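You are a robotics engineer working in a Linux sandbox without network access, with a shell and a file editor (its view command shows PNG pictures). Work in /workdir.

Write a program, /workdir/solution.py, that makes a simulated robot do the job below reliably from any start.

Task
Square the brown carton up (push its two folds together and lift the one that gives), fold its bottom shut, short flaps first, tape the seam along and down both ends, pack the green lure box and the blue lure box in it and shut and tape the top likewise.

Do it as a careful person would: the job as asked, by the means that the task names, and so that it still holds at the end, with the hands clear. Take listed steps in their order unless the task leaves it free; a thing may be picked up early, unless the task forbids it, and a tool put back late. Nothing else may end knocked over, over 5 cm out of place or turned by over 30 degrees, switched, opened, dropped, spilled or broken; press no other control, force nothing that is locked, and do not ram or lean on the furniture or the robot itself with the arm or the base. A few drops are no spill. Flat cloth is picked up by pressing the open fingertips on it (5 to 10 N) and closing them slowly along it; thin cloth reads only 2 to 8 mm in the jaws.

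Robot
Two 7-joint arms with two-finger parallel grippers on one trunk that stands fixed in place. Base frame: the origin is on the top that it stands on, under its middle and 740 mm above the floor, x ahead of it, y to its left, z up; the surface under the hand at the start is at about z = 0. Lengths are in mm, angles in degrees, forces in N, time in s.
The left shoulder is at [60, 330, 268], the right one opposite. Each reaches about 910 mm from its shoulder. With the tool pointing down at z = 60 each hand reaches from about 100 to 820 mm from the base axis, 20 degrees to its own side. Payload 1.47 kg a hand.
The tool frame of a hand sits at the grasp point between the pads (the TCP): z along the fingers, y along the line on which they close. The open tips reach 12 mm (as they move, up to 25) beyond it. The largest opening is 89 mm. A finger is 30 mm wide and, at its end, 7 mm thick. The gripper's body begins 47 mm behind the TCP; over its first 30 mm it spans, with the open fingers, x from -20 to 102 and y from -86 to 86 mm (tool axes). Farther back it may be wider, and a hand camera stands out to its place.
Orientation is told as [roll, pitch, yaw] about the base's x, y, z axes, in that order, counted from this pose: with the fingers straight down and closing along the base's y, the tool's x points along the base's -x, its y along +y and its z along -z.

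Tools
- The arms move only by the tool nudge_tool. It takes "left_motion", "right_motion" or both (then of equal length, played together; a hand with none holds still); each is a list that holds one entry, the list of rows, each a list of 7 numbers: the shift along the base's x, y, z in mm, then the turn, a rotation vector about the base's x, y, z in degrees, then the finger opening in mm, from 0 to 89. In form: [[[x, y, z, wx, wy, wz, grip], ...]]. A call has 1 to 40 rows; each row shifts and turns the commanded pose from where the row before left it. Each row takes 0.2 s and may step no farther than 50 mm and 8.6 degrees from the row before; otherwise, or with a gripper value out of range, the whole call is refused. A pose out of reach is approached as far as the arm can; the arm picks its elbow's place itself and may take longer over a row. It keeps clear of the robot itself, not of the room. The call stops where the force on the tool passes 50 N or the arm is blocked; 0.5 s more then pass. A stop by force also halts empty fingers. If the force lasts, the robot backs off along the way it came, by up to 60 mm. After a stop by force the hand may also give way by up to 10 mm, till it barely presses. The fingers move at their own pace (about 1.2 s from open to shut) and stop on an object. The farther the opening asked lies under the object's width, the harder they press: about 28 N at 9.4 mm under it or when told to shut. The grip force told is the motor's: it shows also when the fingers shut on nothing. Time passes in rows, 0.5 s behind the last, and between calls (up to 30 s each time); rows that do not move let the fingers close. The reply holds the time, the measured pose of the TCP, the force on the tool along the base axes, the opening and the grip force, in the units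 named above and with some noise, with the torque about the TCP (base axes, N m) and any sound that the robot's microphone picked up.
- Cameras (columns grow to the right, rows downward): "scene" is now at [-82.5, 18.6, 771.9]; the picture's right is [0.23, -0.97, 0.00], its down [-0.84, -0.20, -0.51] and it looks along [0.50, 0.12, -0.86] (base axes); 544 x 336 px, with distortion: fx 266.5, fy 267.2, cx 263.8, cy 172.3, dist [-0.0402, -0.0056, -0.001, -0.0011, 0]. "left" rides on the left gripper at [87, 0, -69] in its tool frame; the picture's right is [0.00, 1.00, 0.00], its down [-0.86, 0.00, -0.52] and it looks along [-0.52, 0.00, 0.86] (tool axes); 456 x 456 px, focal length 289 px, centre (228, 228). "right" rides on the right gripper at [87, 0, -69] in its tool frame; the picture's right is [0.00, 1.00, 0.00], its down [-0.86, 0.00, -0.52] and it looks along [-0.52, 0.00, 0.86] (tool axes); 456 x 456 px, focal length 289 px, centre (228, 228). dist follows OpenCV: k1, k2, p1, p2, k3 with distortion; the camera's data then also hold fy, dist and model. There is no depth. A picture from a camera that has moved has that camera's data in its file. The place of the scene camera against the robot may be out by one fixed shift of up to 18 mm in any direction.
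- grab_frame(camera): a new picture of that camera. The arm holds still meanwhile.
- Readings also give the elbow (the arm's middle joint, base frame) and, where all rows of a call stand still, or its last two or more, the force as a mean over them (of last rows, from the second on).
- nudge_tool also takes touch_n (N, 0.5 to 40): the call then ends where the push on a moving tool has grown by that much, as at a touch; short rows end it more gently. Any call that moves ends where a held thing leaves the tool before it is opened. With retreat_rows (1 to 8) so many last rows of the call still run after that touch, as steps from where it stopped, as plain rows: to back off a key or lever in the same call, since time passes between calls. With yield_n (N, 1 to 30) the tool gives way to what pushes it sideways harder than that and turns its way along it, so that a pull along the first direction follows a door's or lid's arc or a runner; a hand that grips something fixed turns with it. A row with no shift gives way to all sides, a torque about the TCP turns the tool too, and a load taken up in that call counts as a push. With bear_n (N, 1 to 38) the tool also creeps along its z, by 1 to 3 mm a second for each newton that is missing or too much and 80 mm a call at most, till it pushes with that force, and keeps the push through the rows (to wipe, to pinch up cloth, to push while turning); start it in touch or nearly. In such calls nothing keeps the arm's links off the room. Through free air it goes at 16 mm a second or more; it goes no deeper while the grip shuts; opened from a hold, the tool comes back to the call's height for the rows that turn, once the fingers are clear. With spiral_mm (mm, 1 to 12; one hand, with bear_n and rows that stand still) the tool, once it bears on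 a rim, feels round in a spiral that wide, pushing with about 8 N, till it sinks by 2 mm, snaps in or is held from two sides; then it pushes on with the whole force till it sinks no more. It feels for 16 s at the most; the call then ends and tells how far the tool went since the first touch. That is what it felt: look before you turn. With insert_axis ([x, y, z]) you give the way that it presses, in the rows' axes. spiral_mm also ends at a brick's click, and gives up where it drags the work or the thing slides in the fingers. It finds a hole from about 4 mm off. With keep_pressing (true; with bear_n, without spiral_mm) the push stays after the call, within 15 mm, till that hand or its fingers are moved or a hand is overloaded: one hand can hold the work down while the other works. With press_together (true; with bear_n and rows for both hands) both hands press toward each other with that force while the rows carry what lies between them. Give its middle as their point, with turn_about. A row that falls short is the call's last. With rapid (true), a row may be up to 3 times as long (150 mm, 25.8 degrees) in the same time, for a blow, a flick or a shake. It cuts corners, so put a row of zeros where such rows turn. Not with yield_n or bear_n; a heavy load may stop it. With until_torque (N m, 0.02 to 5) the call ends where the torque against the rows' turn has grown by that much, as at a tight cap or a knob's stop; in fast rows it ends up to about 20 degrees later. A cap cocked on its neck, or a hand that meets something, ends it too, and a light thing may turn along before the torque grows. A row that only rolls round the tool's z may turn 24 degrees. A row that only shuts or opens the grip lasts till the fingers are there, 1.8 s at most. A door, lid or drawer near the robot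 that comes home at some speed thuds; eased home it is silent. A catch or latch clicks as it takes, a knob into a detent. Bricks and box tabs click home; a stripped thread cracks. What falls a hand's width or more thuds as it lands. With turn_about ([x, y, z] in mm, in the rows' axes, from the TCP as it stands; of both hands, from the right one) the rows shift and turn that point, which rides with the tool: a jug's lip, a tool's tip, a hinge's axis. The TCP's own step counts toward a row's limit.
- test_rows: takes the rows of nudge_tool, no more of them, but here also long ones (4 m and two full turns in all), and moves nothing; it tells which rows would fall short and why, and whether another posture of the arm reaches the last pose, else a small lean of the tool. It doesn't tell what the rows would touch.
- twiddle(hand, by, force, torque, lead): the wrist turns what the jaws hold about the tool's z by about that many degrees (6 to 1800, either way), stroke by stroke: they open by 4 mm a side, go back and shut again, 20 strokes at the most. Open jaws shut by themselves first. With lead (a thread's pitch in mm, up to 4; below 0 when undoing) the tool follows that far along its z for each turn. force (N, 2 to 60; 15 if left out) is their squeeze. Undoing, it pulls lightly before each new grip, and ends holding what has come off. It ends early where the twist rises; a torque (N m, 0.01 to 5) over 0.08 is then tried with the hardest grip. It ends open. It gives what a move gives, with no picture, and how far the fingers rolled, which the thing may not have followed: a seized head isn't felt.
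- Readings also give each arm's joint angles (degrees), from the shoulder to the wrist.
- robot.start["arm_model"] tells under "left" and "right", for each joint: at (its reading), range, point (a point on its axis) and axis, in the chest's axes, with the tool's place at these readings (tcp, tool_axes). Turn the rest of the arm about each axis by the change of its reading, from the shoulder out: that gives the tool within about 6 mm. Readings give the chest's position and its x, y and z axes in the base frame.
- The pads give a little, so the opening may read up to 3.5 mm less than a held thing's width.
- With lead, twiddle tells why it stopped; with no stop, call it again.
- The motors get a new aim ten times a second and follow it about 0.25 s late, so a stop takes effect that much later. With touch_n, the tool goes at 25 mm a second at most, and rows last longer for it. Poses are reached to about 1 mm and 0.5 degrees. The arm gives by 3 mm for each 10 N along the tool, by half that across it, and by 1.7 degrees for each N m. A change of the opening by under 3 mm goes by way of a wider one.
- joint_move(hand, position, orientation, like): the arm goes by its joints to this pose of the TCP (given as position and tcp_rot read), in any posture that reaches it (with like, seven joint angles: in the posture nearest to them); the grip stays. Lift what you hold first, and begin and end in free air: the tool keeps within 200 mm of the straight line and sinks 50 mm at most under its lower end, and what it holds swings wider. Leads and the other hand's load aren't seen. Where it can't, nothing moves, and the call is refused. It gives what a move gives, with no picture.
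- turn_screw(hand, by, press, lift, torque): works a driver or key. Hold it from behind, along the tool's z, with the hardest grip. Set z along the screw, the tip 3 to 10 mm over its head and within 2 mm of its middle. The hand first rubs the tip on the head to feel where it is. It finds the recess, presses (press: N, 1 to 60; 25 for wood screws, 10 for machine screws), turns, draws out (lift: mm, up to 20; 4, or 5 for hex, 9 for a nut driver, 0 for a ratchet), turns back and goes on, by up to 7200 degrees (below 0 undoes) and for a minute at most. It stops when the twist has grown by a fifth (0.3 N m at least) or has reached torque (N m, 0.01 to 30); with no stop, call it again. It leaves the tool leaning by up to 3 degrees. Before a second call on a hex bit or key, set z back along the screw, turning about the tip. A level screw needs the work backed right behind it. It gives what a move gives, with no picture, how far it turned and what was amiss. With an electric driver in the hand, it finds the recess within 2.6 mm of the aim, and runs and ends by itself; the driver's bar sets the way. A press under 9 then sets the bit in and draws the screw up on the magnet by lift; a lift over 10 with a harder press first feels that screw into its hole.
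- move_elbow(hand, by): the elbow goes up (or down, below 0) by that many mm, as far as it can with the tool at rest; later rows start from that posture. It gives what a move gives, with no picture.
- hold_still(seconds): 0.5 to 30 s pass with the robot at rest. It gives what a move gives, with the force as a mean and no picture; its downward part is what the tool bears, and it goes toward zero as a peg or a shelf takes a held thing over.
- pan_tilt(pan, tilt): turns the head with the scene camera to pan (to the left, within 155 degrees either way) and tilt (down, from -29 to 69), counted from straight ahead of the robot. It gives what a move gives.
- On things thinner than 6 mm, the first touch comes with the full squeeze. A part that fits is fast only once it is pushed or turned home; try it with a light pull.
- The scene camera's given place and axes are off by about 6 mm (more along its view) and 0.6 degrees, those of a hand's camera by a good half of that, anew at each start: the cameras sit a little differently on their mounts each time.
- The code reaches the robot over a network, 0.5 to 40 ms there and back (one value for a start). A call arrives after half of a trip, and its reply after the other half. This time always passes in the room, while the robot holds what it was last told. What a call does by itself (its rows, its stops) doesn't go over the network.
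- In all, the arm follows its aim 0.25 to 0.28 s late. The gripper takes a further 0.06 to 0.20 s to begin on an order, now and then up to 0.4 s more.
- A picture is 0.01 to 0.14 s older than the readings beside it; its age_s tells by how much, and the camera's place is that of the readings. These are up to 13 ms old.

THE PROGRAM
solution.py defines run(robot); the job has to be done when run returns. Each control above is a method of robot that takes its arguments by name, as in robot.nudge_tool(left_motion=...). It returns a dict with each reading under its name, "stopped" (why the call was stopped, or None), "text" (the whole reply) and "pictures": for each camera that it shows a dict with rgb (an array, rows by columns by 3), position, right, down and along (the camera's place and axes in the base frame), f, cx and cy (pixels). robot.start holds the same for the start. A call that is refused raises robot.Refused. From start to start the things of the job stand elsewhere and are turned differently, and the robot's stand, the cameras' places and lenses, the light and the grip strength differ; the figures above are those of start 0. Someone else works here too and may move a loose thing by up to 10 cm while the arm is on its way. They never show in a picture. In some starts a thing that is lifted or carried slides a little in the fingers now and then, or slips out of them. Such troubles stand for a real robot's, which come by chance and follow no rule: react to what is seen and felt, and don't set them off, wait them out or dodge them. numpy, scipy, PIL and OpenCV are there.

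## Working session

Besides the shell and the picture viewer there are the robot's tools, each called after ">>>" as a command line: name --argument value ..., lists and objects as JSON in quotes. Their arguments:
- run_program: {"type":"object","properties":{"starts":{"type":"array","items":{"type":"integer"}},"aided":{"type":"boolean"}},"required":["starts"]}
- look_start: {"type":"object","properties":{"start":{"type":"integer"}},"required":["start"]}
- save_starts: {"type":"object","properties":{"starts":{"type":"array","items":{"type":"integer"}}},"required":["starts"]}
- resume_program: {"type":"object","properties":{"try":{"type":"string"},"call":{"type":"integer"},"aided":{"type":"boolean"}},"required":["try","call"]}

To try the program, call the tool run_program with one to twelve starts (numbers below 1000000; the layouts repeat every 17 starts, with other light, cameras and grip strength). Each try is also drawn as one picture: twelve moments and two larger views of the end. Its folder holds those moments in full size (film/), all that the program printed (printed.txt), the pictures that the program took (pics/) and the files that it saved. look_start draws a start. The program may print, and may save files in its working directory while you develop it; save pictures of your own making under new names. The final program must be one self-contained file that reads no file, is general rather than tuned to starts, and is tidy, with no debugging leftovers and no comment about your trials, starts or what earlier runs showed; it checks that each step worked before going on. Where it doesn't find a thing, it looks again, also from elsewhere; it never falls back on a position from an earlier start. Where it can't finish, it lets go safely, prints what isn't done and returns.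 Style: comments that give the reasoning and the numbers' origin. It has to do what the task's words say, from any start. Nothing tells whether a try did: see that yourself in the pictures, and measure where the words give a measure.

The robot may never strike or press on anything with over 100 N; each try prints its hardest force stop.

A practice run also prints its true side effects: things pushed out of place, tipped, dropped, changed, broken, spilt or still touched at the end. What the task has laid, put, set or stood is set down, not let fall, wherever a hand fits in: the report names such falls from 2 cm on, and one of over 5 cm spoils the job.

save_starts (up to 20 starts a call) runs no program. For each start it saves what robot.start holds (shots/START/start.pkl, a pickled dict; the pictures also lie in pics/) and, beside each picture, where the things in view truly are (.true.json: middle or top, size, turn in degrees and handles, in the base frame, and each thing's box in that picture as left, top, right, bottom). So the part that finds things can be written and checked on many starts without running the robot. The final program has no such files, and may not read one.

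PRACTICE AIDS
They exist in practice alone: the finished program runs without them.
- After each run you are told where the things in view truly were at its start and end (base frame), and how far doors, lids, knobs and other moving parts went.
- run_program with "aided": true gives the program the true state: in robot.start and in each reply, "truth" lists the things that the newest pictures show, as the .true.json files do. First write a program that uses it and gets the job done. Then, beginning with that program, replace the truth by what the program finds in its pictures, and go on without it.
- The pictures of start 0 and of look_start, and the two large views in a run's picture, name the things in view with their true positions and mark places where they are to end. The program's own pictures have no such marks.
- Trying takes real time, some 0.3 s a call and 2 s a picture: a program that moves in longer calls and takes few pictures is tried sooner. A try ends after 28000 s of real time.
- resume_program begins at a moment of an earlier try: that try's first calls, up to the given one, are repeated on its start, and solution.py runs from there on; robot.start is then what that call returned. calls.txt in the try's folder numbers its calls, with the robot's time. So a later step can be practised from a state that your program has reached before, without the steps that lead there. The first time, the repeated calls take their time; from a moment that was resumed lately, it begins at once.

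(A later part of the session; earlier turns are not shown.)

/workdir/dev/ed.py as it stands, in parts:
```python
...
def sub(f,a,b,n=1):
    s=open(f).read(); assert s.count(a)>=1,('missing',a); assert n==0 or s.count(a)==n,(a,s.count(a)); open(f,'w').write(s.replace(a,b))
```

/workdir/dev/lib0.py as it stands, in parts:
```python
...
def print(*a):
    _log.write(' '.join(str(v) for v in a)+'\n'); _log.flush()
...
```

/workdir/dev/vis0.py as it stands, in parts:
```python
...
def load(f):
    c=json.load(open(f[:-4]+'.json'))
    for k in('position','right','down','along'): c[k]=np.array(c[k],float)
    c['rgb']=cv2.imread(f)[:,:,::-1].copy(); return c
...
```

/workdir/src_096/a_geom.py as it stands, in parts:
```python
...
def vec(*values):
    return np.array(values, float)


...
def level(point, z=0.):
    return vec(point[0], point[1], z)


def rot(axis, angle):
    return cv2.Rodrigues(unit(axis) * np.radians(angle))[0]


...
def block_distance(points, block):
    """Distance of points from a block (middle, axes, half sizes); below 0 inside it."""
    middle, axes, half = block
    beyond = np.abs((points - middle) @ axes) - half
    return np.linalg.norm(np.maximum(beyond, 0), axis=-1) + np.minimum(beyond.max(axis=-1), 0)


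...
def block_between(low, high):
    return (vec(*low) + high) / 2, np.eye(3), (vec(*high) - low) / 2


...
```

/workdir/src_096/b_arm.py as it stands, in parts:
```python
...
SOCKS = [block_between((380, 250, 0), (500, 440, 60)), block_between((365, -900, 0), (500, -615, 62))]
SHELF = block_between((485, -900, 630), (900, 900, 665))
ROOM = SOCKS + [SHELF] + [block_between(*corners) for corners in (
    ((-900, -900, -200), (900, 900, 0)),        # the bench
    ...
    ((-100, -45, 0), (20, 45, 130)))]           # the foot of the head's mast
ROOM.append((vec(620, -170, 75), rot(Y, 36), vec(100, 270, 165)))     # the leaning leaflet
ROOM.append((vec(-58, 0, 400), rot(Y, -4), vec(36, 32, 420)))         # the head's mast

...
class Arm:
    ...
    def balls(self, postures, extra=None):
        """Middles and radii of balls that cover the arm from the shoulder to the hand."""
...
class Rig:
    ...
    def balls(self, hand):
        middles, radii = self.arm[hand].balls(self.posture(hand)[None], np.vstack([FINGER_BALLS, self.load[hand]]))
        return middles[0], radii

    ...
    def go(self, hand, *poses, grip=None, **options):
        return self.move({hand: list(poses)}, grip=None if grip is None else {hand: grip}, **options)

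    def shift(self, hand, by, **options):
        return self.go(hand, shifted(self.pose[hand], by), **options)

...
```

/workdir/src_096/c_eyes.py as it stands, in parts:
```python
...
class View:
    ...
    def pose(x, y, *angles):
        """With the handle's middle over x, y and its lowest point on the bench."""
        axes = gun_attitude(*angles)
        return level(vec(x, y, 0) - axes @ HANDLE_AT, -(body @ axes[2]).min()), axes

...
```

>>> save_starts --starts '[5000,5001,5002,5003,5004,5005,5006,5007,5008,5009,5010,5011,5012,5013,5014,5015,5016,5017,5018,5019]'

```text
shots/5000: start.pkl, pics/000_scene.true.json, pics/000_right.true.json, pics/000_left.true.json
shots/5001: start.pkl, pics/000_scene.true.json, pics/000_right.true.json, pics/000_left.true.json
shots/5002: start.pkl, pics/000_scene.true.json, pics/000_right.true.json, pics/000_left.true.json
shots/5003: start.pkl, pics/000_scene.true.json, pics/000_right.true.json, pics/000_left.true.json
shots/5004: start.pkl, pics/000_scene.true.json, pics/000_right.true.json, pics/000_left.true.json
shots/5005: start.pkl, pics/000_scene.true.json, pics/000_right.true.json, pics/000_left.true.json
shots/5006: start.pkl, pics/000_scene.true.json, pics/000_right.true.json, pics/000_left.true.json
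shots/5007: start.pkl, pics/000_scene.true.json, pics/000_right.true.json, pics/000_left.true.json
shots/5008: start.pkl, pics/000_scene.true.json, pics/000_right.true.json, pics/000_left.true.json
shots/5009: start.pkl, pics/000_scene.true.json, pics/000_right.true.json, pics/000_left.true.json
shots/5010: start.pkl, pics/000_scene.true.json, pics/000_right.true.json, pics/000_left.true.json
shots/5011: start.pkl, pics/000_scene.true.json, pics/000_right.true.json, pics/000_left.true.json
shots/5012: start.pkl, pics/000_scene.true.json, pics/000_right.true.json, pics/000_left.true.json
shots/5013: start.pkl, pics/000_scene.true.json, pics/000_right.true.json, pics/000_left.true.json
shots/5014: start.pkl, pics/000_scene.true.json, pics/000_right.true.json, pics/000_left.true.json
shots/5015: start.pkl, pics/000_scene.true.json, pics/000_right.true.json, pics/000_left.true.json
shots/5016: start.pkl, pics/000_scene.true.json, pics/000_right.true.json, pics/000_left.true.json
shots/5017: start.pkl, pics/000_scene.true.json, pics/000_right.true.json, pics/000_left.true.json
shots/5018: start.pkl, pics/000_scene.true.json, pics/000_right.true.json, pics/000_left.true.json
shots/5019: start.pkl, pics/000_scene.true.json, pics/000_right.true.json, pics/000_left.true.json
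```

```bash
df -h /workdir | tail -1; cd /workdir; sed -n 330,760p src/d_job.py
```

```text
/dev/vda        252G   12G   70G  15% /
            radius = np.interp(angle, (80, 120), (SHORT, SHORT - 15))
            return across * (bite - radius * cos(angle) - CARD * sin(angle)) + Z * radius * sin(angle)

        def swing(*angles):
            rig.go(RIGHT, *[shifted(touch, across * 19 + lifted(angle) - lifted(2)) for angle in np.hstack(angles)])

        stop = edge_at(fold + Z * 2, upright(across, 2))
        leant = [edge_at(fold + Z * (1 + 30 * sin(lean)), upright(across, lean)) for lean in range(6, 27, 4)]
        pusher = edge_at(fold - across * FLAT + Z, upright(-across, -3))
        rig.set_grip(left=0, right=0)
        before = {LEFT: shifted(stop, across * 12), RIGHT: shifted(pusher, -across * 12)}
        rig.travel(LEFT, [shifted(before[LEFT], Z * 130), stop] + leant)
        rig.travel(RIGHT, [shifted(before[RIGHT], Z * 130), pusher] + [
            shifted(pusher, lifted(angle) - lifted(0)) for angle in (30, 60, 98)], mind_other=False)
        rig.move({hand: [shifted(before[hand], Z * 9)] for hand in HANDS}, step=25)
        rig.move({hand: [before[hand]] for hand in HANDS}, step=1.5)      # the tips may graze the bench
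        rig.go(LEFT, stop, step=5)
        if not rig.shift(RIGHT, across * 30, step=3, touch_n=8):
            raise Trouble('the fingers did not meet the folds')
        touch = rig.pose[RIGHT]
        rig.shift(RIGHT, across * 19, step=3)
        swing(np.linspace(3, 8, 7), np.linspace(10.5, 55, 17))
        rig.go(LEFT, *leant)       # the left wall is coming up where the hand was
        swing(np.linspace(58, 98, 15))
        rig.wait(30)               # creases that are held past square spring back less
        swing(np.linspace(95, 30, 23))
        rig.move({RIGHT: [shifted(rig.pose[RIGHT], (Z - across) * 30), shifted(rig.pose[RIGHT], Z * 170 - across * 50)],
                  LEFT: [shifted(rig.pose[LEFT], (Z + across) * 30), (fold + across * 60 + Z * 200, upright(across))]})
        rig.rest(RIGHT, LEFT)
        if self.eyes.lying(opened=True)[2] < 30:
            raise Trouble('the carton did not open')

    def stand_up(self):
        """Take the opened carton by a bottom flap and stand it bottom up."""
        rig = self.rig
        if self.eyes.stands():
            return
        self.make_room()
        fold, across, opened = self.eyes.lying(opened=True)
        ahead = np.cross(across, Z)
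        crease = fold + (across + Z) * CARD / 2
        # The hand comes down at 59 degrees onto the flap's end, so that it is still above the carton
        # after a quarter turn. Its body cannot lean with the wall by more than 32 degrees.
        square = attitude(ahead * cos(59) - Z * sin(59), Z)
        square_at = crease - ahead * (HALF_OPEN - 2) + Z * 100
        pinch = swung((square_at, square), crease, rot(ahead, 90 - opened))[0], rot(ahead, min(90 - opened, 32)) @ square
        righted = [swung((square_at, square), crease, rot(ahead, lean)) for lean in np.linspace(min(90 - opened, 32), 0, 6)]
        middle, aim = crease - across * (LONG + CARD) / 2 + Z * (SHORT + CARD) / 2, vec(250, WORK_PLACE[1], 0)
        turned = []
        for t in np.linspace(0, 1, 13):
            place = level(middle + (aim - middle) * t, np.interp(t, (0, .5, 1), (115, 200, 200)))
            turn = rot(Z, wrap(90 - yaw_of(across)) * t) @ rot(across, 90 * t)
            turned.append((place + turn @ (square_at - middle), turn @ square))
        # Hanging from one flap, the carton droops by 6 degrees.
        hanging = swung(turned[-1], turned[-1][0] - Z * 80, rot(X, -5.8))
        hanging = level(hanging[0], 2 * HALF_OPEN + 22), hanging[1]
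        # It comes down behind the top flap's edge, more steeply so that its wrist keeps off the head's mast.
        before = pinch[0] - ahead * 33 + Z * 12, rot(pinch[1][:, 1], -12) @ pinch[1]
        above = shifted(before, across * 20 + Z * 75)
        rig.set_grip(left=65)
        rig.travel(LEFT, [above, before, pinch] + righted + turned + [hanging])
        rig.go(LEFT, before)
        rig.go(LEFT, pinch, step=15)
        rig.set_grip(left=0)
        if not 2 < rig.width(LEFT) < 12:
            raise Trouble('the flap is not in the fingers')

        def set_down():
            if rig.holds(LEFT) and not rig.shift(LEFT, -Z * 220, step=4, touch_n=2):
                raise Trouble('the carton found no ground')

        rig.load[LEFT], self.put_back = np.array([[0, 0, 0, 20]]), set_down
        rig.go(LEFT, *righted, *turned, hanging)
        set_down()
        rig.load[LEFT], self.put_back = NO_LOAD, None
        rig.set_grip(left=50)
        rig.shift(LEFT, vec(20, 0, 100))
        rig.things['carton'] = Carton(aim, Y, HALF_OPEN).block()
        rig.rest(LEFT)
        if not self.eyes.stands():
            raise Trouble('the carton does not stand')

    def set_square(self):
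        """The carton still stands as a rhomboid: shear it past square by its end flaps till it stays."""
        beyond = 40.        # creases that are held for 20 s spring back by about so much
        for _ in range(4):
            carton = self.eyes.standing(HALF_OPEN, OPEN, skews=SKEWS)
            if abs(carton.skew) < 3.5 and carton.in_place():
                return
            self.make_room()
            self.shear(carton, 0 if abs(carton.skew) < 3.5 else -np.sign(carton.skew) * beyond)
            beyond += 2
        raise Trouble('the carton does not stay square')

    def shear(self, carton, skew):
        """Pinch both end flaps, shear the carton so far, and leave it square at the work place."""
        rig = self.rig

        def pinch(hand, middle, across, skew):
            along = rot(Z, 90 + skew) @ across
            return level(middle + along * SIDE[hand] * (LONG + CARD) / 2, 2 * HALF_OPEN - 13), upright(across)

        def way(hand, one, other):
            (a, b), (c, d), (e, f) = zip(one, other)
            return [pinch(hand, a + (b - a) * t, unit(c + (d - c) * t), e + (f - e) * t) for t in np.linspace(0, 1, 19)]

        found, beyond, square = (carton.middle, carton.across, carton.skew), (vec(230, WORK_PLACE[1], 0), X, skew), (WORK_PLACE, X, 0)
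        rig.set_grip(left=70, right=70)
        for hand in HANDS:
            rig.travel(hand, [shifted(pinch(hand, *found), Z * 80)] + [pinch(hand, *state) for state in (found, beyond, square)], mind_other=False)
        rig.move({hand: [shifted(pinch(hand, *found), Z * 35)] for hand in HANDS})
        if rig.move({hand: [pinch(hand, *found)] for hand in HANDS}, step=5, touch_n=5):
            raise Trouble('the fingers landed on a flap')
        rig.set_grip(left=0, right=0)
        if not all(2 < rig.width(hand) < 7 for hand in HANDS):
            raise Trouble('the flaps are not in the fingers')
        if skew:
            rig.move({hand: way(hand, found, beyond) for hand in HANDS})
            rig.wait(20)
        rig.move({hand: way(hand, beyond if skew else found, square) for hand in HANDS})
        rig.set_grip(left=50, right=50)
        rig.move({hand: [shifted(rig.pose[hand], Z * 80)] for hand in HANDS})
        rig.things['carton'] = Carton(WORK_PLACE, Y, HALF_OPEN).block()
        rig.rest(RIGHT, LEFT)

    # ----- the flaps -----

    def fold_pair(self, carton, outward, lean, opening, radius, angle, back):
        """Fold two facing flaps at once, so that the pushes cancel and the light carton stays put."""
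        rig = self.rig

        def at(hand, angle):
            return carton.on_flap(outward[hand], upright(outward[hand], lean), angle, radius, opening)

        rig.set_grip(left=opening, right=opening)
        for hand in (RIGHT, LEFT):
            rig.travel(hand, [shifted(at(hand, 0), outward[hand] * 20 + Z * 70), at(hand, 0), at(hand, angle)])
        rig.move({hand: [shifted(at(hand, 0), outward[hand] * 15)]
                  + [at(hand, a) for a in np.arange(0, angle + 1, 6)] for hand in HANDS})
        rig.wait(3)
        if min(np.linalg.norm(rig.force(hand)) for hand in HANDS) < 2:
            raise Trouble('a hand has missed its flap')
        rig.move({hand: [at(hand, a) for a in np.linspace(angle, back, 8)]
                  + [shifted(at(hand, back), outward[hand] * 30 + Z * 100)] for hand in HANDS})
        rig.rest(RIGHT, LEFT)

    def fold_bottom(self):
        """Creases give back 65 degrees, and the long flaps jam on short ones that stand up by over 5."""
        carton = self.carton(HALF_OPEN, OPEN, SHORT_IN, AJAR)
        if carton.flaps != AJAR:
            self.fold_pair(carton, {LEFT: carton.along, RIGHT: -carton.along}, 12, 0, 60, 150, 65)
            carton = self.carton(HALF_OPEN, OPEN, SHORT_IN)
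            if carton.flaps != SHORT_IN:
                raise Trouble('the short flaps stay up')
        self.fold_pair(carton, {LEFT: -carton.ahead, RIGHT: carton.ahead}, 14, 60, 52, 78, 35)
        if self.carton(HALF_OPEN, SHORT_IN, AJAR).flaps != AJAR:
            raise Trouble('the long flaps stay up')

    def fold_top(self):
        """The goods leave no room to fold the short flaps past flat, so they spring up again unless
        the left hand holds them down until the far long flap lies over them."""
        rig = self.rig
        carton = self.carton(HALF_SHUT, OPEN, AJAR)
        along, ahead = carton.along, carton.ahead

        def holder(angle):      # its left finger folds the left flap; at the end its right one is on the other
            radius = np.interp(angle, (45, 90), (64, 67.5))
            tips = carton.at(-20, (LONG + CARD) / 2 - radius * sin(angle) - 44.5 + 2 * cos(angle),
                             carton.waist + SHORT_CREASE + radius * cos(angle) + 2 * sin(angle))
            return on_tips(tips, upright(ahead, -20), 89)

        def short(angle):       # between the left hand and the far flap, whose edge its knuckles must miss
            return carton.on_flap(-along, upright(-along, 30), angle, np.interp(angle, (45, 90), (62, 56)), aside=16)

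        def far(angle):
            return carton.on_flap(ahead, upright(ahead, 28), angle, 64, aside=-70)

        def near(angle):
            return carton.on_flap(-ahead, upright(-ahead, 14), angle, 52, 60, aside=-70)

        rig.set_grip(left=89, right=0)
        rig.travel(LEFT, [shifted(holder(0), along * 15 + Z * 80), holder(0), holder(97)])
        rig.travel(RIGHT, [shifted(short(0), Z * 80 - along * 20), short(0), short(97)])
        rig.move({LEFT: [shifted(holder(0), along * 15)] + [holder(a) for a in np.linspace(0, 45, 9)],
                  RIGHT: [shifted(short(0), -along * 15)] + [short(a) for a in np.linspace(0, 45, 9)]})
        rig.go(RIGHT, *[short(a) for a in np.linspace(50, 93, 9)])
        rig.go(LEFT, *[holder(a) for a in np.linspace(50, 93, 9)])
        rig.go(RIGHT, shifted(short(93), Z * 25 - along * 10), shifted(short(93), Z * 140 - along * 70), step=25)
        rig.press(LEFT, -Z, HOLD_FORCE, 3, 30)
        rig.travel(RIGHT, [shifted(far(0), ahead * 20 + Z * 70), far(0), far(50)], mind_other=False)
        rig.go(RIGHT, shifted(far(0), ahead * 15))
        if rig.go(RIGHT, *[far(a) for a in np.linspace(0, 54, 14)], touch_n=15):      # a crease alone takes 8
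            raise Trouble('the far flap jams on a short one')
        rig.go(LEFT, shifted(rig.pose[LEFT], Z * 20 - ahead * 7), shifted(rig.pose[LEFT], Z * 110 - ahead * 35 + along * 40), step=15)
        rig.go(RIGHT, *[far(a) for a in np.linspace(60, 88, 6)])
        rig.press(RIGHT, -Z, HOLD_FORCE, 3, 20)
        rig.set_grip(left=60)
        rig.travel(LEFT, [shifted(near(0), Z * 70 - ahead * 25), near(0), near(78)], mind_other=False)
        rig.go(LEFT, shifted(near(0), -ahead * 20), *[near(a) for a in np.linspace(0, 78, 14)])
        rig.wait(3)
        if np.linalg.norm(rig.force(LEFT)) < 2:
            raise Trouble('a hand has missed its flap')
        rig.move({hand: [flap(a) for a in np.linspace(78, 35, 8)] + [shifted(flap(35), outward * 20 + Z * 100)]
                  for hand, flap, outward in ((LEFT, near, -ahead), (RIGHT, far, ahead))})
        rig.rest(RIGHT, LEFT)
        if self.carton(HALF_SHUT, OPEN, AJAR).flaps != AJAR:
            raise Trouble('the long flaps stay up')

    # ----- taping -----

    def reach_gun(self, way_for, opening):
        """Hover at the first of the poses that way_for gives for the gun's place, and look again from there."""
        rig = self.rig
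        place = self.eyes.gun()
        rig.set_grip(right=opening)
        rig.travel(RIGHT, way_for(*place))
        seen = self.eyes.gun(search=False)
        if np.linalg.norm(seen[0] - place[0]) > 25 or seen[1] @ place[1] < cos(12):
            raise Trouble('the tape gun is not where it was')
        return seen

    def slide_gun(self, goal):
        """Draw the gun over the bench by its knob, which the fingers can pinch from any side."""
        rig = self.rig

        def way_for(origin, forward, turn):
            stops = [(at + gun_axes(to) @ ROLL_AT, to) for at, to in ((origin, forward), goal)]
            if forward @ goal[1] < cos(45):
                stops[1:1] = (TURNING_PLACE, forward), (TURNING_PLACE, goal[1])
            way = [on_tips(knob + Z * ROLL_TOP, upright(rot(Z, turn) @ to), 40) for knob, to in stops]
            return [shifted(way[0], Z * 70), *way, shifted(way[-1], Z * 50)]

        place = self.eyes.gun()
        turn = max(range(-150, 181, 30), key=lambda turn: min(
            rig.margin(RIGHT, way_for(*place, turn), [rig.things['carton']]), 30) - abs(turn) / 30)
        _, start, *way, _ = way_for(*self.reach_gun(lambda *place: way_for(*place, turn), 50), turn)
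        rig.go(RIGHT, shifted(start, Z * 14))
        if not rig.go(RIGHT, shifted(start, -Z * 8), step=2, touch_n=3):
            raise Trouble('the fingers did not meet the tape gun')
        rig.shift(RIGHT, Z * 1.5)       # the tips reach farther as they shut
        rig.set_grip(right=0)
        if abs(rig.width(RIGHT) - 2 * KNOB_RADIUS) > 5:
            raise Trouble('the knob of the tape gun is not in the fingers')
        rig.go(RIGHT, *[(level(tcp, rig.pose[RIGHT][0][2]), axes) for tcp, axes in way], step=10)
        rig.set_grip(right=50)
        rig.shift(RIGHT, Z * 70)
        rig.rest(RIGHT)

    def fetch_gun(self, waist):
        """See that the gun lies on its plate, to the right of the work. One that has slipped out may lie anyhow."""
        tried = None
        for _ in range(10):
            try:
                origin, forward = self.eyes.gun(search=False)
                axes = gun_axes(forward)
            except Trouble:
                self.eyes.standing(waist, SHUT, AJAR)       # it may have knocked the carton aside
                views = self.eyes.all_round()
                origin, axes = self.eyes.fallen_gun(views)
            up, others = axes[2, 2], [block for name, block in self.rig.things.items() if name != 'gun']
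            if up > cos(10) and origin[1] < -440 and axes[:, 0] @ GUN_STATION[1] > cos(45):
                return
            unmoved = tried is not None and steps_between(tried, (origin, axes), 15, 15) == 1
            tried = None if unmoved else (origin, axes)
            try:
                if up > cos(10) and not unmoved:
                    self.slide_gun(GUN_STATION)
                elif abs(up) < sin(15) and not unmoved:
                    self.tip_gun(origin, axes, others)
                elif up < -cos(15) and not unmoved:
                    self.flip_gun(origin, axes, others, views)
                else:       # it leans on something, or lies where there is no room to work on it
                    self.drag_gun(origin, axes)
            except Trouble as trouble:
                print(f'Could not fetch the tape gun: {trouble}.')
                self.let_go()
        raise Trouble('the tape gun does not come to lie as it should')

    def drag_gun(self, origin, axes):
        """The fingertips straddle the roll, which is 29 thick from its middle plane."""
        top = origin + axes @ (ROLL_AT + Z * 29) + Z * (29 * abs(axes[2, 2]) + 34 * np.hypot(*axes[2, :2]))
        self.drag(top, TURNING_PLACE, level(axes[:, 0]), np.clip(wrap(yaw_of(GUN_STATION[1]) - yaw_of(axes[:, 0])), -40, 40), 16)

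    def tip_gun(self, origin, axes, others):
        """Push the gun from its edge over onto its plate, 15 under the roll's top. Once they touch, the fingertips
        rise as that spot does when it tips, or their friction would hold it down and it would only slide."""
        rig = self.rig
        push, start = -unit(level(axes[:, 2])), level(origin + axes @ (ROLL_AT + Z * 82), 2 * ROLL_RADIUS - 15)
        tools = [upright(rot(Z, turn) @ push, lean) for lean in (0, 25, -25) for turn in (180, 0, 90, -90)]
        ways = [[on_tips(start + by, tool) for by in (Z * 110, 0, push * 30, push * 65 + Z * 14, push * 95 + Z * 14)]
                for tool in tools if tool[:, 2] @ push > -.1]
        rig.set_grip(right=0)
        if any(rig.go(RIGHT, pose, step=5, touch_n=10) for pose in ways[rig.travel_best(RIGHT, ways, others)][1:]):
            raise Trouble('there is no room to tip the tape gun over')
        rig.shift(RIGHT, Z * 130)
        rig.rest(RIGHT)

    def flip_gun(self, origin, axes, others, views):
        """Pinch the handle's end and lift it: the gun swivels between the pads till it hangs nose down.
        From there it can be laid on either side."""
        rig = self.rig

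        def way_for(origin, axes, sign, lean):
            forward, roll = unit(level(axes[:, 0])), origin + axes @ ROLL_AT
            tool = upright(forward * sign, lean)
            grasp = backed_off((origin + axes @ GUN_END, tool), 10)     # mid-pad
            grasp = shifted(grasp, Z * max(on_tips(Z * 2, tool, 22)[0][2] - grasp[0][2], 0))
            # It hangs 290 long, and from the left it must pass over the carton.
            hanging = vec(min(roll[0], 370), roll[1], 340 if roll[1] < -170 else 490), upright(forward * sign)
            return [backed_off(grasp, 90), grasp, shifted(grasp, Z * 10), hanging]

        def room(grasp):
            balls = np.vstack([OPEN_JAWS, HAND_BALLS])
            roll = origin + axes @ (ROLL_AT + Z * 29), axes, vec(ROLL_RADIUS, ROLL_RADIUS, 29) + 8
            return min((block_distance(grasp[0] + balls[:, :3] @ grasp[1].T, block) - balls[:, 3]).min() for block in [roll, *ROOM, *others])

        pinches = [(sign, lean) for lean in (0, 15, -15, 30, -30, 45, -45) for sign in (1, -1)
                   if room(way_for(origin, axes, sign, lean)[1]) > LEAST_MARGIN]
        ways = [way_for(origin, axes, *pinch) for pinch in pinches]
        rig.set_grip(right=70)
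        sign, lean = pinches[rig.travel_best(RIGHT, ways, others)]
        seen = self.eyes.fallen_gun(views + [self.eyes.picture(RIGHT, NOT_GUN)])
        if np.linalg.norm(seen[0] - origin) > 30 or np.linalg.norm(turn_between(axes, seen[1])) > 30:
            raise Trouble('the tape gun is not where it was')
        before, grasp, *lift = way_for(*seen, sign, lean)
        rig.go(RIGHT, before)
        if rig.go(RIGHT, grasp, step=5, touch_n=6):
            raise Trouble('the fingers landed on something by the tape gun')
        rig.set_grip(right=0)
        if abs(rig.width(RIGHT) - HANDLE_SIZE[1]) > 4:
            raise Trouble('the tape gun is not in the fingers')
        del rig.things['gun']
        rig.load[RIGHT] = np.array([[0, 0, 70, 25], [0, 0, 165, 70], [0, 0, 245, 45]])
        self.put_back = lambda: rig.holds(RIGHT) and self.lay_gun(-sign)
        rig.go(RIGHT, *lift, step=15, settle=4)
        self.put_back()

    def lay_gun(self, sign):
        """Lower the hanging gun onto its nose at the station, and lay its handle back. sign tells whether
        the camera is then toward its nose."""
        rig = self.rig
        place, forward = GUN_STATION
        axes = gun_axes(forward)

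        def at(t, lean):
            """The nose is drawn along a little, for it would jam if it were pushed."""
            pinch = place + axes @ (ROLLER_AT + rot(Y, (1 - t) * 80) @ (GUN_END - ROLLER_AT)) + Z * 35 * (1 - t) ** 2
            return backed_off((pinch, upright(forward * sign, -lean * sign)), 10)

        # The pads' friction holds it off plumb by up to 30 degrees; swinging the hand puts that on the right side.
        way = [shifted(at(0, -22), Z * 20 - forward * 50), shifted(at(0, 40), Z * 20)]
        way += [at(t, 40 - 30 * t ** 2) for t in np.linspace(0, 1, 13)]
        rig.travel(RIGHT, way)
        rig.go(RIGHT, *way[1:], step=12)
        self.put_back, rig.load[RIGHT] = None, NO_LOAD
        rig.set_grip(right=60)
        rig.go(RIGHT, backed_off(rig.pose[RIGHT], 90), step=25)
        self.eyes.note_gun(place, axes)
        rig.rest(RIGHT)

    def take_gun(self):
        rig = self.rig

        def way_for(origin, forward):
            grasp = origin + gun_axes(forward) @ GUN_GRASP, upright(forward, -GUN_SLANT)
            return [shifted(backed_off(grasp, 45), Z * 45), backed_off(grasp, 45), grasp, shifted(grasp, GUN_LIFT)]

        origin, forward = self.eyes.gun()
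        if rig.margin(RIGHT, way_for(origin, forward)) < 12 or origin[0] > 300:
            self.slide_gun(GUN_STATION)
        place = self.reach_gun(way_for, 60)
        _, before, grasp, lifted = way_for(*place)
        rig.go(RIGHT, before)
        if rig.go(RIGHT, grasp, step=5, touch_n=6):
            raise Trouble('the fingers landed on the tape gun')
        rig.set_grip(right=0)
        if abs(rig.width(RIGHT) - HANDLE_SIZE[1]) > 4:
            raise Trouble('the tape gun is not in the fingers')
        self.hold_gun(*self.eyes.held_gun(on_bench=True))
        del rig.things['gun']
        self.put_back = lambda: rig.holds(RIGHT) and self.return_gun(*place)
        rig.go(RIGHT, lifted, step=25, settle=4)

    def hold_gun(self, slant, grasp):
        origin, axes = self.gun_in_hand = gun_in_hand(slant, grasp)
        self.rig.load[RIGHT] = np.array([[*(origin + axes @ vec(*at)), radius] for *at, radius in GUN_BALLS])

    def check_gun(self):
        """The gun may have turned or slid in the fingers, and tape only takes if the roller lies flat."""
        slant, grasp = self.eyes.held_gun()
        self.hold_gun(slant, grasp)
        if abs(slant - GUN_SLANT) > 8 or np.linalg.norm(grasp - GUN_GRASP) > 12:
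            raise Trouble('the tape gun has slid in the fingers')

    def return_gun(self, place, forward):
        rig = self.rig
        with contextlib.suppress(Trouble):
            self.hold_gun(*self.eyes.held_gun())
        origin, axes = self.gun_in_hand
        tool = gun_axes(forward) @ axes.T
        end = place - tool @ origin, tool
        rig.travel(RIGHT, [shifted(end, GUN_LIFT), shifted(end, Z * 20), end, backed_off(end, 45)])
        rig.go(RIGHT, shifted(end, Z * 20), step=30)
        if not rig.shift(RIGHT, -Z * 45, step=3, touch_n=5):
            raise Trouble('the tape gun found no ground')
        self.put_back, rig.load[RIGHT] = None, NO_LOAD
        rig.set_grip(right=55)
        rig.go(RIGHT, backed_off(rig.pose[RIGHT], 40), shifted(backed_off(rig.pose[RIGHT], 45), Z * 50), step=25)
        self.eyes.note_gun(place, gun_axes(forward))
        rig.rest(RIGHT)

    def tidy_gun(self):
        self.fetch_gun(HALF_SHUT)
        for _ in range(3):
            origin, forward = self.eyes.gun()
            if np.linalg.norm(origin - self.gun_home[0]) < 25 and forward @ self.gun_home[1] > cos(15):
                return
            self.slide_gun(self.gun_home)
        raise Trouble('the tape gun is not back in its place')

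    def gun_at(self, carton, along, height, rise):
        """The right hand's pose for the roller's middle over the seam's line and above the top. The gun
        moves to the right, and its handle has risen so far from that way."""
        forward, axle = carton.along * cos(rise) - Z * sin(rise), np.cross(carton.along, Z)
        origin, axes = self.gun_in_hand
        tool = np.column_stack([forward, np.cross(axle, forward), axle]) @ axes.T
        return carton.at(0, along, carton.top + height) - tool @ (origin + axes @ ROLLER_AT), tool

    def roll(self, by, count, push, stiffness, free):
        """Roll along in some stretches, and set the roller's push anew after each."""
        rig, force = self.rig, TOP_FORCE if push[2] else END_FORCE
```

```bash
cd /workdir; cat > dev/starts.py <<'E'
import json,glob,pickle,os
import numpy as np
for s in sorted(map(int,os.listdir('/workdir/shots')),key=lambda s:(s%17,s)):
    st=pickle.load(open(f'/workdir/shots/{s}/start.pkl','rb'))
    leaf=None
    for c in ('scene','right','left'):
        t=json.load(open(f'/workdir/shots/{s}/pics/000_{c}.true.json'))
        for x in (t if isinstance(t,list) else t.get('things',t)):
            if 'leaf' in x['name']: leaf=x
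    print(s%17,s,np.round(st['right_position']),np.round(st['right_tcp_rot']),np.round(st['left_position']),np.round(st['left_tcp_rot']),leaf and (leaf['centre'],leaf['yaw']))
E
python3 dev/starts.py; sed -n 760,1000p src/d_job.py; cat src/e_run.py
```

```text
0 0 [ 550. -330.  275.] [ 0. -0. -0.] [429. 316. 275.] [ 0. -0.  0.] ([585.0, -163.0, 133.0], -86.0)
0 5015 [ 550. -330.  245.] [ 0.  0. -0.] [422. 378. 245.] [0. 0. 0.] ([585.0, -163.0, 133.0], -86.0)
1 1 [ 550. -330.  216.] [0. 0. 0.] [377. 268. 327.] [0. 0. 0.] ([569.0, -143.0, 133.0], -90.0)
1 103 [ 550. -330.  216.] [ 0.  0. -0.] [339. 196. 343.] [0. 0. 0.] ([569.0, -143.0, 133.0], -90.0)
1 120 [ 550. -330.  216.] [0. 0. 0.] [437. 241. 326.] [0. 0. 0.] ([569.0, -143.0, 133.0], -90.0)
1 137 [ 665. -330.  216.] [ 0.  0. -0.] [357. 294. 322.] [0. 0. 0.] ([570.0, -135.0, 133.0], -88.0)
1 5016 [ 550. -330.  255.] [ 0.  0. -0.] [434. 282. 256.] [0. 0. 0.] ([569.0, -143.0, 133.0], -90.0)
2 2 [380. -94. 342.] [0. 0. 0.] [450. 289. 238.] [0. 0. 0.] ([620.0, -151.0, 133.0], -90.0)
2 5000 [ 446. -124.  240.] [0. 0. 0.] [396. 241. 340.] [0. 0. 0.] ([620.0, -151.0, 133.0], -90.0)
2 5017 [ 368. -133.  332.] [0. 0. 0.] [375. 271. 329.] [ 0. -0.  0.] ([620.0, -151.0, 133.0], -90.0)
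3 3 [ 420. -340.  276.] [0. 0. 0.] [384.  77. 338.] [0. 0. 0.] ([550.0, -220.0, 133.0], -93.0)
3 88 [ 465. -387.  314.] [0. 0. 0.] [448. 116. 275.] [0. 0. 0.] ([550.0, -220.0, 133.0], -93.0)
3 105 [ 422. -356.  237.] [0. 0. 0.] [457.  71. 213.] [0. 0. 0.] ([550.0, -220.0, 133.0], -93.0)
3 122 [ 424. -325.  241.] [ 0. -0.  0.] [462.  32. 341.] [0. 0. 0.] ([549.0, -221.0, 133.0], -93.0)
3 5001 [ 418. -332.  297.] [0. 0. 0.] [381.  88. 288.] [ 0. -0.  0.] ([550.0, -220.0, 133.0], -93.0)
3 5018 [ 429. -360.  244.] [ 0. -0.  0.] [448. 116. 240.] [0. 0. 0.] ([550.0, -220.0, 133.0], -93.0)
4 4 [386. -68. 309.] [0. 0. 0.] [586. 288. 237.] [0. 0. 0.] ([551.0, -158.0, 133.0], -83.0)
4 5002 [ 436. -156.  290.] [0. 0. 0.] [412. 211. 292.] [0. 0. 0.] ([551.0, -158.0, 133.0], -83.0)
4 5019 [ 447. -118.  256.] [0. 0. 0.] [392. 246. 290.] [0. 0. 0.] ([551.0, -158.0, 133.0], -83.0)
5 5 [386. -70. 312.] [0. 0. 0.] [374. 271. 319.] [ 0. -0.  0.] ([620.0, -151.0, 133.0], -90.0)
5 5003 [388. -51. 320.] [0. 0. 0.] [425. 328. 319.] [0. 0. 0.] ([620.0, -151.0, 133.0], -90.0)
6 6 [ 443. -136.  290.] [0. 0. 0.] [450. 288. 236.] [0. 0. 0.] ([576.0, -156.0, 133.0], -81.0)
6 5004 [ 427. -178.  250.] [0. 0. 0.] [417. 201. 291.] [0. 0. 0.] ([576.0, -156.0, 133.0], -81.0)
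7 7 [ 398. -236.  325.] [0. 0. 0.] [378. 101. 311.] [ 0. -0.  0.] ([596.0, -173.0, 133.0], -96.0)
7 5005 [ 414. -207.  275.] [0. 0. 0.] [422. 190. 261.] [0. 0. 0.] ([596.0, -173.0, 133.0], -96.0)
8 8 [ 428. -176.  270.] [0. 0. 0.] [432. 166. 259.] [0. 0. 0.] ([617.0, -185.0, 133.0], -91.0)
8 5006 [ 421. -192.  257.] [0. 0. 0.] [413. 210. 250.] [0. 0. 0.] ([617.0, -185.0, 133.0], -91.0)
9 9 [ 431. -167.  272.] [0. 0. 0.] [408. 218. 287.] [0. 0. 0.] ([574.0, -167.0, 133.0], -93.0)
9 5007 [ 374. -115.  297.] [0. 0. 0.] [352. 171. 343.] [0. 0. 0.] ([574.0, -168.0, 133.0], -93.0)
10 10 [ 550. -331.  216.] [ 0. -0. -0.] [186. 710. 343.] [0. 0. 0.] ([584.0, -113.0, 133.0], -91.0)
10 5008 [ 550. -330.  256.] [ 0. -0. -0.] [186. 710. 256.] [0. 0. 0.] ([584.0, -113.0, 133.0], -91.0)
11 11 [ 450. -109.  238.] [0. 0. 0.] [391. 248. 338.] [0. 0. 0.] ([565.0, -162.0, 133.0], -87.0)
11 5009 [390. -39. 306.] [ 0.  0. -0.] [395. 242. 298.] [ 0. -0.  0.] ([565.0, -162.0, 133.0], -87.0)
12 12 [ 550. -330.  216.] [ 0.  0. -0.] [404. 226. 294.] [0. 0. 0.] ([584.0, -159.0, 133.0], -89.0)
12 5010 [ 434. -330.  289.] [0. 0. 0.] [418. 199. 288.] [0. 0. 0.] ([584.0, -159.0, 133.0], -89.0)
13 13 [ 376. -110.  301.] [0. 0. 0.] [436. 308. 236.] [0. 0. 0.] ([583.0, -216.0, 133.0], -82.0)
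13 115 [ 452. -100.  240.] [0. 0. 0.] [403. 227. 307.] [ 0. -0.  0.] ([583.0, -216.0, 133.0], -82.0)
13 5011 [ 435. -159.  255.] [ 0. -0.  0.] [470. 253. 252.] [0. 0. 0.] ([583.0, -216.0, 133.0], -82.0)
14 14 [ 430. -170.  254.] [0. 0. 0.] [404. 227. 282.] [0. 0. 0.] ([589.0, -159.0, 133.0], -94.0)
14 5012 [ 419. -197.  278.] [0. 0. 0.] [429. 174. 283.] [0. 0. 0.] ([589.0, -159.0, 133.0], -94.0)
15 15 [ 420. -194.  248.] [0. 0. 0.] [365. 143. 310.] [0. 0. 0.] ([610.0, -163.0, 133.0], -94.0)
15 5013 [ 567. -315.  235.] [0. 0. 0.] [448. 114. 233.] [0. 0. 0.] ([610.0, -163.0, 133.0], -94.0)
16 16 [ 450. -107.  274.] [0. 0. 0.] [368. 280. 306.] [0. 0. 0.] ([556.0, -166.0, 133.0], -92.0)
16 5014 [385. -71. 319.] [0. 0. 0.] [346. 183. 337.] [0. 0. 0.] ([556.0, -166.0, 133.0], -92.0)
        rig, force = self.rig, TOP_FORCE if push[2] else END_FORCE
        try:
            rig.press(RIGHT, push, force, stiffness, 35, free)
            for _ in range(3):      # tape rips off the roll as soon as it has taken
                if 'rip' not in rig.sounds:
                    rig.shift(RIGHT, push, settle=3)
            for _ in range(count):
                rig.shift(RIGHT, by / count, step=6, settle=3)
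                rig.press(RIGHT, push, force, stiffness, 12, free)
        except Trouble:
            if rig.holds(RIGHT):        # part the tape while the carton is still held
                rig.go(RIGHT, shifted(rig.pose[RIGHT], -push * 30), shifted(rig.pose[RIGHT], Z * 110 - level(push) * 80), step=20)
            raise

    def bring_gun(self, carton):
        """To the start of the tack, in a posture from which the whole strip can be laid as well."""
        stations = [(-70, 90, 45), (-10, 12, 45), (-190, 80, 45), *TO_LEFT_END, (ROLLER_OUT, 15, 80), (-END, 12, 45),
                    (-ROLLER_OUT, -RIGHT_TAIL, 40), (-ROLLER_OUT - 110, 110, 40)]
        self.rig.travel(RIGHT, [self.gun_at(carton, *station) for station in stations], mind_other=False)

    def tack(self, carton):
        """The left hand shuts the long flaps, and a short piece of tape takes over from it."""
        rig = self.rig

        def shutting(angle):
            """A fingertip on each long flap, 50 from its crease."""
            opening = min(SHORT - 100 * sin(angle), 89)
            return on_tips(carton.at(0, 80, carton.top + 50 * cos(angle)), upright(carton.along, 14), opening), opening

        rig.set_grip(left=89)
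        rig.travel(LEFT, [shifted(shutting(0)[0], Z * 60), shutting(90)[0]])
        for angle in (30, 45, 57, 70, 85):
            pose, opening = shutting(angle)
            rig.go(LEFT, pose, grip=opening, step=8)
        rig.hold_down(LEFT, 30)
        if abs(rig.measured(LEFT)[0][2] - shutting(90)[0][0][2]) > 7:
            raise Trouble('the long flaps do not lie flat')
        self.bring_gun(carton)
        self.check_gun()
        rig.go(RIGHT, self.gun_at(carton, -10, 22, 45), step=25)
        rig.sounds.clear()
        self.roll(-carton.along * 90, 2, -Z, 1.8, self.tare(RIGHT))
        rig.go(RIGHT, self.gun_at(carton, -110, 30, 45), self.gun_at(carton, -190, 80, 45), step=20)
        rig.shift(LEFT, Z * 60, step=20)
        if rig.sounds.count('rip') < 2:       # the roll gives one for about each 25 mm
            raise Trouble('the tape did not take')
        carton.flaps = SHUT
        rig.things['carton'] = carton.block()

    def strip(self, carton):
        """One strip up the left end, along the seam and down the right end."""
        rig = self.rig
        way, out = -carton.along, ROLLER_OUT

        def through(*stations, step):
            rig.go(RIGHT, *[self.gun_at(carton, *station) for station in stations], step=step)

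        # The left hand bears on the near flap's crease, where the gun passes it.
        hold = on_tips(carton.at(-66, 20, carton.top), upright(-carton.ahead, 28), 89)
        rig.set_grip(left=89)
        rig.travel(LEFT, [shifted(hold, Z * 60), hold])
        rig.go(LEFT, shifted(hold, Z * 3), step=15)
        rig.hold_down(LEFT, 30)
        self.check_gun()
        through(*TO_LEFT_END, step=30)
        free = self.tare(RIGHT)
        rig.sounds.clear()
        self.roll(Z * (LEFT_TAIL - 12), 3, way, 1.2, free)
        # Round each corner the roller is lifted off, for it would jam on the step between wall and flaps.
        through((out + 4, -12, 92), (out + 4, 18, 80), (END - 17, 18, 55), step=12)
        began, heard = rig.sounds[-1:] == ['rip'], len(rig.sounds)
        self.roll(way * (2 * END - 30), 5, -Z, 1.9, free)
        through((13 - END, 18, 50), (-out - 4, 18, 40), (-out - 4, -13, 40), step=12)
        whole = began and 'snap' not in rig.sounds[heard:]
        rig.sounds.clear()
        self.roll(-Z * (RIGHT_TAIL - 13), 2, -way, 1.7, free)
        self.strip_laid = whole and rig.sounds[:1] == ['rip']
        # Drawn off the wall, the tape parts on the blade.
        through((-out - 30, -RIGHT_TAIL, 40), (-out - 80, 70 - RIGHT_TAIL, 40), (-out - 110, 110, 40), step=20)
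        rig.go(LEFT, shifted(hold, Z * 30), shifted(hold, Z * 80), step=20)
        rig.rest(LEFT)
        if not self.strip_laid:
            raise Trouble('the tape did not run from end to end')

    def tape(self, waist):
        self.fetch_gun(waist)
        if not self.strip_laid:
            tacked = self.eyes.taped(self.carton(waist, AJAR)).sum() >= 5
            self.take_gun()
            carton = self.eyes.standing(waist, SHUT if tacked else AJAR)
            if tacked:
                self.bring_gun(carton)
            else:
                self.tack(carton)
            self.strip(carton)
            self.put_back()
        whole = self.eyes.taped(self.eyes.standing(waist, SHUT)).all()
        self.strip_laid = False
        if not whole:
            raise Trouble('the seam is not taped all along')

    # ----- turning over and packing -----

    def carton(self, waist, *stages):
        """The standing carton. If it has been pushed from the work place, it is taken back there first."""
        carton = self.eyes.standing(waist, *stages)
        if not carton.in_place():
            self.make_room()
            self.carry_carton(carton)
            carton = self.eyes.standing(waist, *stages)
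        return carton

    def carry_carton(self, carton, roll=0):
        """Squeeze the end walls between the fingertips and take the carton to the work place. On the
        way it may roll toward the robot, by 180 degrees or by the last 90 of them."""
        rig = self.rig
        squeeze = {LEFT: 0., RIGHT: 0.}
        # Its middle goes just high enough for its corners and the hands to clear the bench.
        heights = {0: carton.waist + vec(0, 10, 10, 10, 10), 90: (carton.waist, 100, 110, 90, HALF_SHUT + 10),
                   180: (HALF_OPEN, 155, 155, 125, HALF_SHUT + 10)}[roll]

        def at(hand, t, gap=0.):
            # The wrists stay above and ahead of the fingertips all the way, so the hands tilt over
            # from one edge of their tips to the other.
            yaw, rolled = rot(Z, wrap(90 - yaw_of(carton.along)) * t), 180 - roll * (1 - t) if roll else 0
            inward, up = -SIDE[hand] * (yaw @ carton.along), yaw @ rot(carton.along, 20 - rolled) @ Z
            tilt = np.interp(rolled, (0, 76, 180), (45, 0, -38)) if roll else 70
            axes, edge = attitude(inward * cos(tilt) - up * sin(tilt), -up), 15 * np.sign(tilt)
            middle = level(carton.middle + (WORK_PLACE - carton.middle) * t, np.interp(t, (0, .15, .5, .8, 1), heights))
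            if roll == 180:     # farther out, or the wrists would come too near the shoulders
                middle += X * 50 * sin(rolled)
            if roll == 90:      # the hands begin level, and hold it above its middle to keep off the bench
                middle += yaw @ rot(carton.along, -90 * t) @ Z * 25
            touch = middle - inward * (END + gap - squeeze[hand]) + up * edge
            return touch - axes @ vec(-edge, 0, tip_length(60)), axes

        def keep_squeeze(t, most):
            for _ in range(10):
                missing = 14 - sum(SIDE[hand] * rig.force(hand)[1] for hand in HANDS) / 2
                if abs(missing) < 2.5:
                    return
                for hand in HANDS:
                    squeeze[hand] += np.clip(missing / 5, -2, 2)
                if squeeze[LEFT] > most:
                    break
                rig.move({hand: [at(hand, t)] for hand in HANDS}, settle=2)
            raise Trouble('the hands have no hold on the carton')

        def set_down():
            free = sum(rig.force(hand)[2] for hand in HANDS)
            room = min((middles[:, 2] - radii).min() for middles, radii in map(rig.balls, HANDS))
            for _ in range(int(room / 2)):
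                rig.move({hand: [shifted(rig.pose[hand], -Z * 2)] for hand in HANDS}, settle=3)
                if sum(rig.force(hand)[2] for hand in HANDS) > free + 3:
                    break
            self.put_back = None
            rig.move({hand: [shifted(rig.pose[hand], Y * SIDE[hand] * 25), shifted(rig.pose[hand], vec(0, SIDE[hand] * 45, 130))]
                      for hand in HANDS}, step=20)

        rig.set_grip(left=60, right=60)
        for hand in HANDS:
            rig.travel(hand, [shifted(at(hand, 0, 40), Z * 80)] + [at(hand, t) for t in np.linspace(0, 1, 13)])
        rig.move({hand: [at(hand, 0, 25), at(hand, 0, 4)] for hand in HANDS}, step=20)
        rig.move({hand: [at(hand, 0)] for hand in HANDS}, step=2, settle=2)
        self.put_back = set_down
        keep_squeeze(0, 15)
        most = squeeze[LEFT] + 7        # if it takes more, the fingertips have slid off the walls
        for leg in np.linspace(0, 1, 31)[1:].reshape(6, 5):
            rig.move({hand: [at(hand, t) for t in leg] for hand in HANDS}, step=15, settle=2)
            keep_squeeze(leg[-1], most)
        set_down()
        rig.things['carton'] = Carton(WORK_PLACE, Y, HALF_SHUT if roll else carton.waist).block()
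        rig.rest(RIGHT, LEFT)

    def turn_over(self):
        """If it slides in the hands on the way, it is set down on a long wall and rolled on from there."""
        for _ in range(4):
            self.make_room()
            carton = self.eyes.standing(HALF_OPEN, SHUT)      # its outline is much the same whichever side is up
            if self.eyes.taped(carton).mean() > .5:
                roll = 180
            elif self.eyes.wall_up(carton):
                roll, carton = 90, Carton(carton.at((HALF_SHUT - HALF_OPEN) / 2, 0, 0), carton.along, SHORT / 2 + CARD)
            else:
                return
            self.carry_carton(carton, roll if carton.in_place() else 0)
        raise Trouble('the carton has not turned over')

    def pack(self, name):
        """The knuckles are as wide as the carton, and would lift it on their way out. So the hand goes
        in turned by 30 degrees, which leaves 4 mm on each side, and one box lies on the other."""
        rig = self.rig
        for _ in range(3):
            carton = self.carton(HALF_SHUT, OPEN)
            middle, along = carton.at(0, 0, 2 * CARD + LURE_BOX[2] * (LURES.index(name) + .5)), rot(Z, 30) @ carton.along
            if name in self.over_carton and self.eyes.holds_lure(carton, name):
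                break
            plan = self.plan_lure(name, [(middle - carton.along * 6 * sign, along * sign) for sign in (1, -1)], 190, (0,))
            if plan[0] < 5:
                self.set_aside(name)
                continue
            self.over_carton.add(name)
            hand = self.carry_lure(name, plan, 190, 56)
            seen = self.eyes.lure_below(hand, lure_block(middle, along), (36, 24))
            rig.rest(hand)
            if seen:
                break
        else:
            raise Trouble(f'the {name} lure box is not in the carton')
        rig.things[name] = lure_block(middle, along)
        self.loose.remove(name)

    def steps(self):
        return [('look over the bench', self.survey), ('slide the carton into place and set the head camera', self.aim_camera),
                ('square the carton up', self.square_up), ('stand it bottom up', self.stand_up),
                ('set it square', self.set_square), ('fold the bottom', self.fold_bottom),
                ('tape the bottom', lambda: self.tape(HALF_OPEN)),
                ('turn the carton over', self.turn_over), ('pack the green lure box', lambda: self.pack('green')),
                ('pack the blue lure box', lambda: self.pack('blue')), ('fold the top', self.fold_top),
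                ('tape the top', lambda: self.tape(HALF_SHUT)), ('put the tape gun back', self.tidy_gun)]


def run(robot):
    """Do the steps in their order. Each looks first, so one that went wrong is simply tried again."""
    job = Job(robot)
    steps = job.steps()
    for index, (name, step) in enumerate(steps):
        for _ in range(ATTEMPTS):
            try:
                step()
                break
            except (Trouble, robot.Refused) as trouble:
                print(f'Could not {name}: {trouble}.')
                job.recover()
        else:
            job.give_up()
            print('Not done:', '; '.join(name for name, _ in steps[index:]))
            return
    print('The carton is packed and taped.')
```

```bash
cd /workdir/dev; cat ed.py; PYTHONPATH=. python3 - <<'E'
from ed import *
sub(B,'''ROOM = SOCKS + [SHELF] + [block_between(*corners) for corners in (''','''LEAFLET = vec(620, -170, 75), rot(Y, 36), vec(100, 270, 165)
ROOM = SOCKS + [SHELF] + [block_between(*corners) for corners in (''')
sub(B,'''ROOM.append((vec(620, -170, 75), rot(Y, 36), vec(100, 270, 165)))     # the leaning leaflet
ROOM.append((vec(-58, 0, 400), rot(Y, -4), vec(36, 32, 420)))         # the head's mast''','''ROOM += [LEAFLET, (vec(-58, 0, 400), rot(Y, -4), vec(36, 32, 420))]     # and the mast itself''')
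sub(D,'''        for hand in HANDS:
            middles, radii = rig.balls(hand)
            if (block_distance(middles, SHELF) - radii).min() < 25:     # a move by the joints might raise the wrist into it
                rig.shift(hand, vec(-60, 0, -25))
''','''        for hand in HANDS:
            # A hand may begin behind the leaflet or close under the shelf. At a height of 298 it passes between the two.
            (middles, radii), (tcp, axes) = rig.balls(hand), rig.pose[hand]
            if min((block_distance(middles, block) - radii).min() for block in (SHELF, LEAFLET)) < 25:
                rig.go(hand, (level(tcp, 298), axes), (vec(400, tcp[1], 298), axes), step=20)
''')
E
grep -n "ROOM" ../src/*.py; cat ../runs/096_start131/printed.txt
```

```text
A,B,C,D,E_=['/workdir/src/'+f for f in('a_geom.py','b_arm.py','c_eyes.py','d_job.py','e_run.py')]
def sub(f,a,b,n=1):
    s=open(f).read(); assert s.count(a)>=1,('missing',a); assert n==0 or s.count(a)==n,(a,s.count(a)); open(f,'w').write(s.replace(a,b))
../src/b_arm.py:10:ROOM = SOCKS + [SHELF] + [block_between(*corners) for corners in (
../src/b_arm.py:16:ROOM += [LEAFLET, (vec(-58, 0, 400), rot(Y, -4), vec(36, 32, 420))]     # and the mast itself
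../src/b_arm.py:120:                             self.clearance(postures, ROOM + list(blocks), balls)], axis=0)
../src/b_arm.py:290:        blocks, extra = ROOM + list(self.things.values()), np.vstack([FINGER_BALLS, self.load[hand]])
../src/d_job.py:241:        return [block for other, block in self.rig.things.items() if other != name] + [LEFT_FOOT] + SOCKS + ROOM[-3:]
../src/d_job.py:645:            return min((block_distance(grasp[0] + balls[:, :3] @ grasp[1].T, block) - balls[:, 3]).min() for block in [roll, *ROOM, *others])
Could not tape the bottom: stopped in row 9 (right hand): the held thing left the tool; the commanded pose is now the measured one.
Could not tape the bottom: the tape gun is not to be seen on the bench.
Could not tape the bottom: the tape gun is not to be seen on the bench.
Could not tape the bottom: the tape gun is not to be seen on the bench.
Could not tape the bottom: the tape gun is not to be seen on the bench.
Could not tape the bottom: the tape gun is not to be seen on the bench.
Could not tape the bottom: the tape gun is not to be seen on the bench.
Not done: tape the bottom; turn the carton over; pack the green lure box; pack the blue lure box; fold the top; tape the top; put the tape gun back
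```

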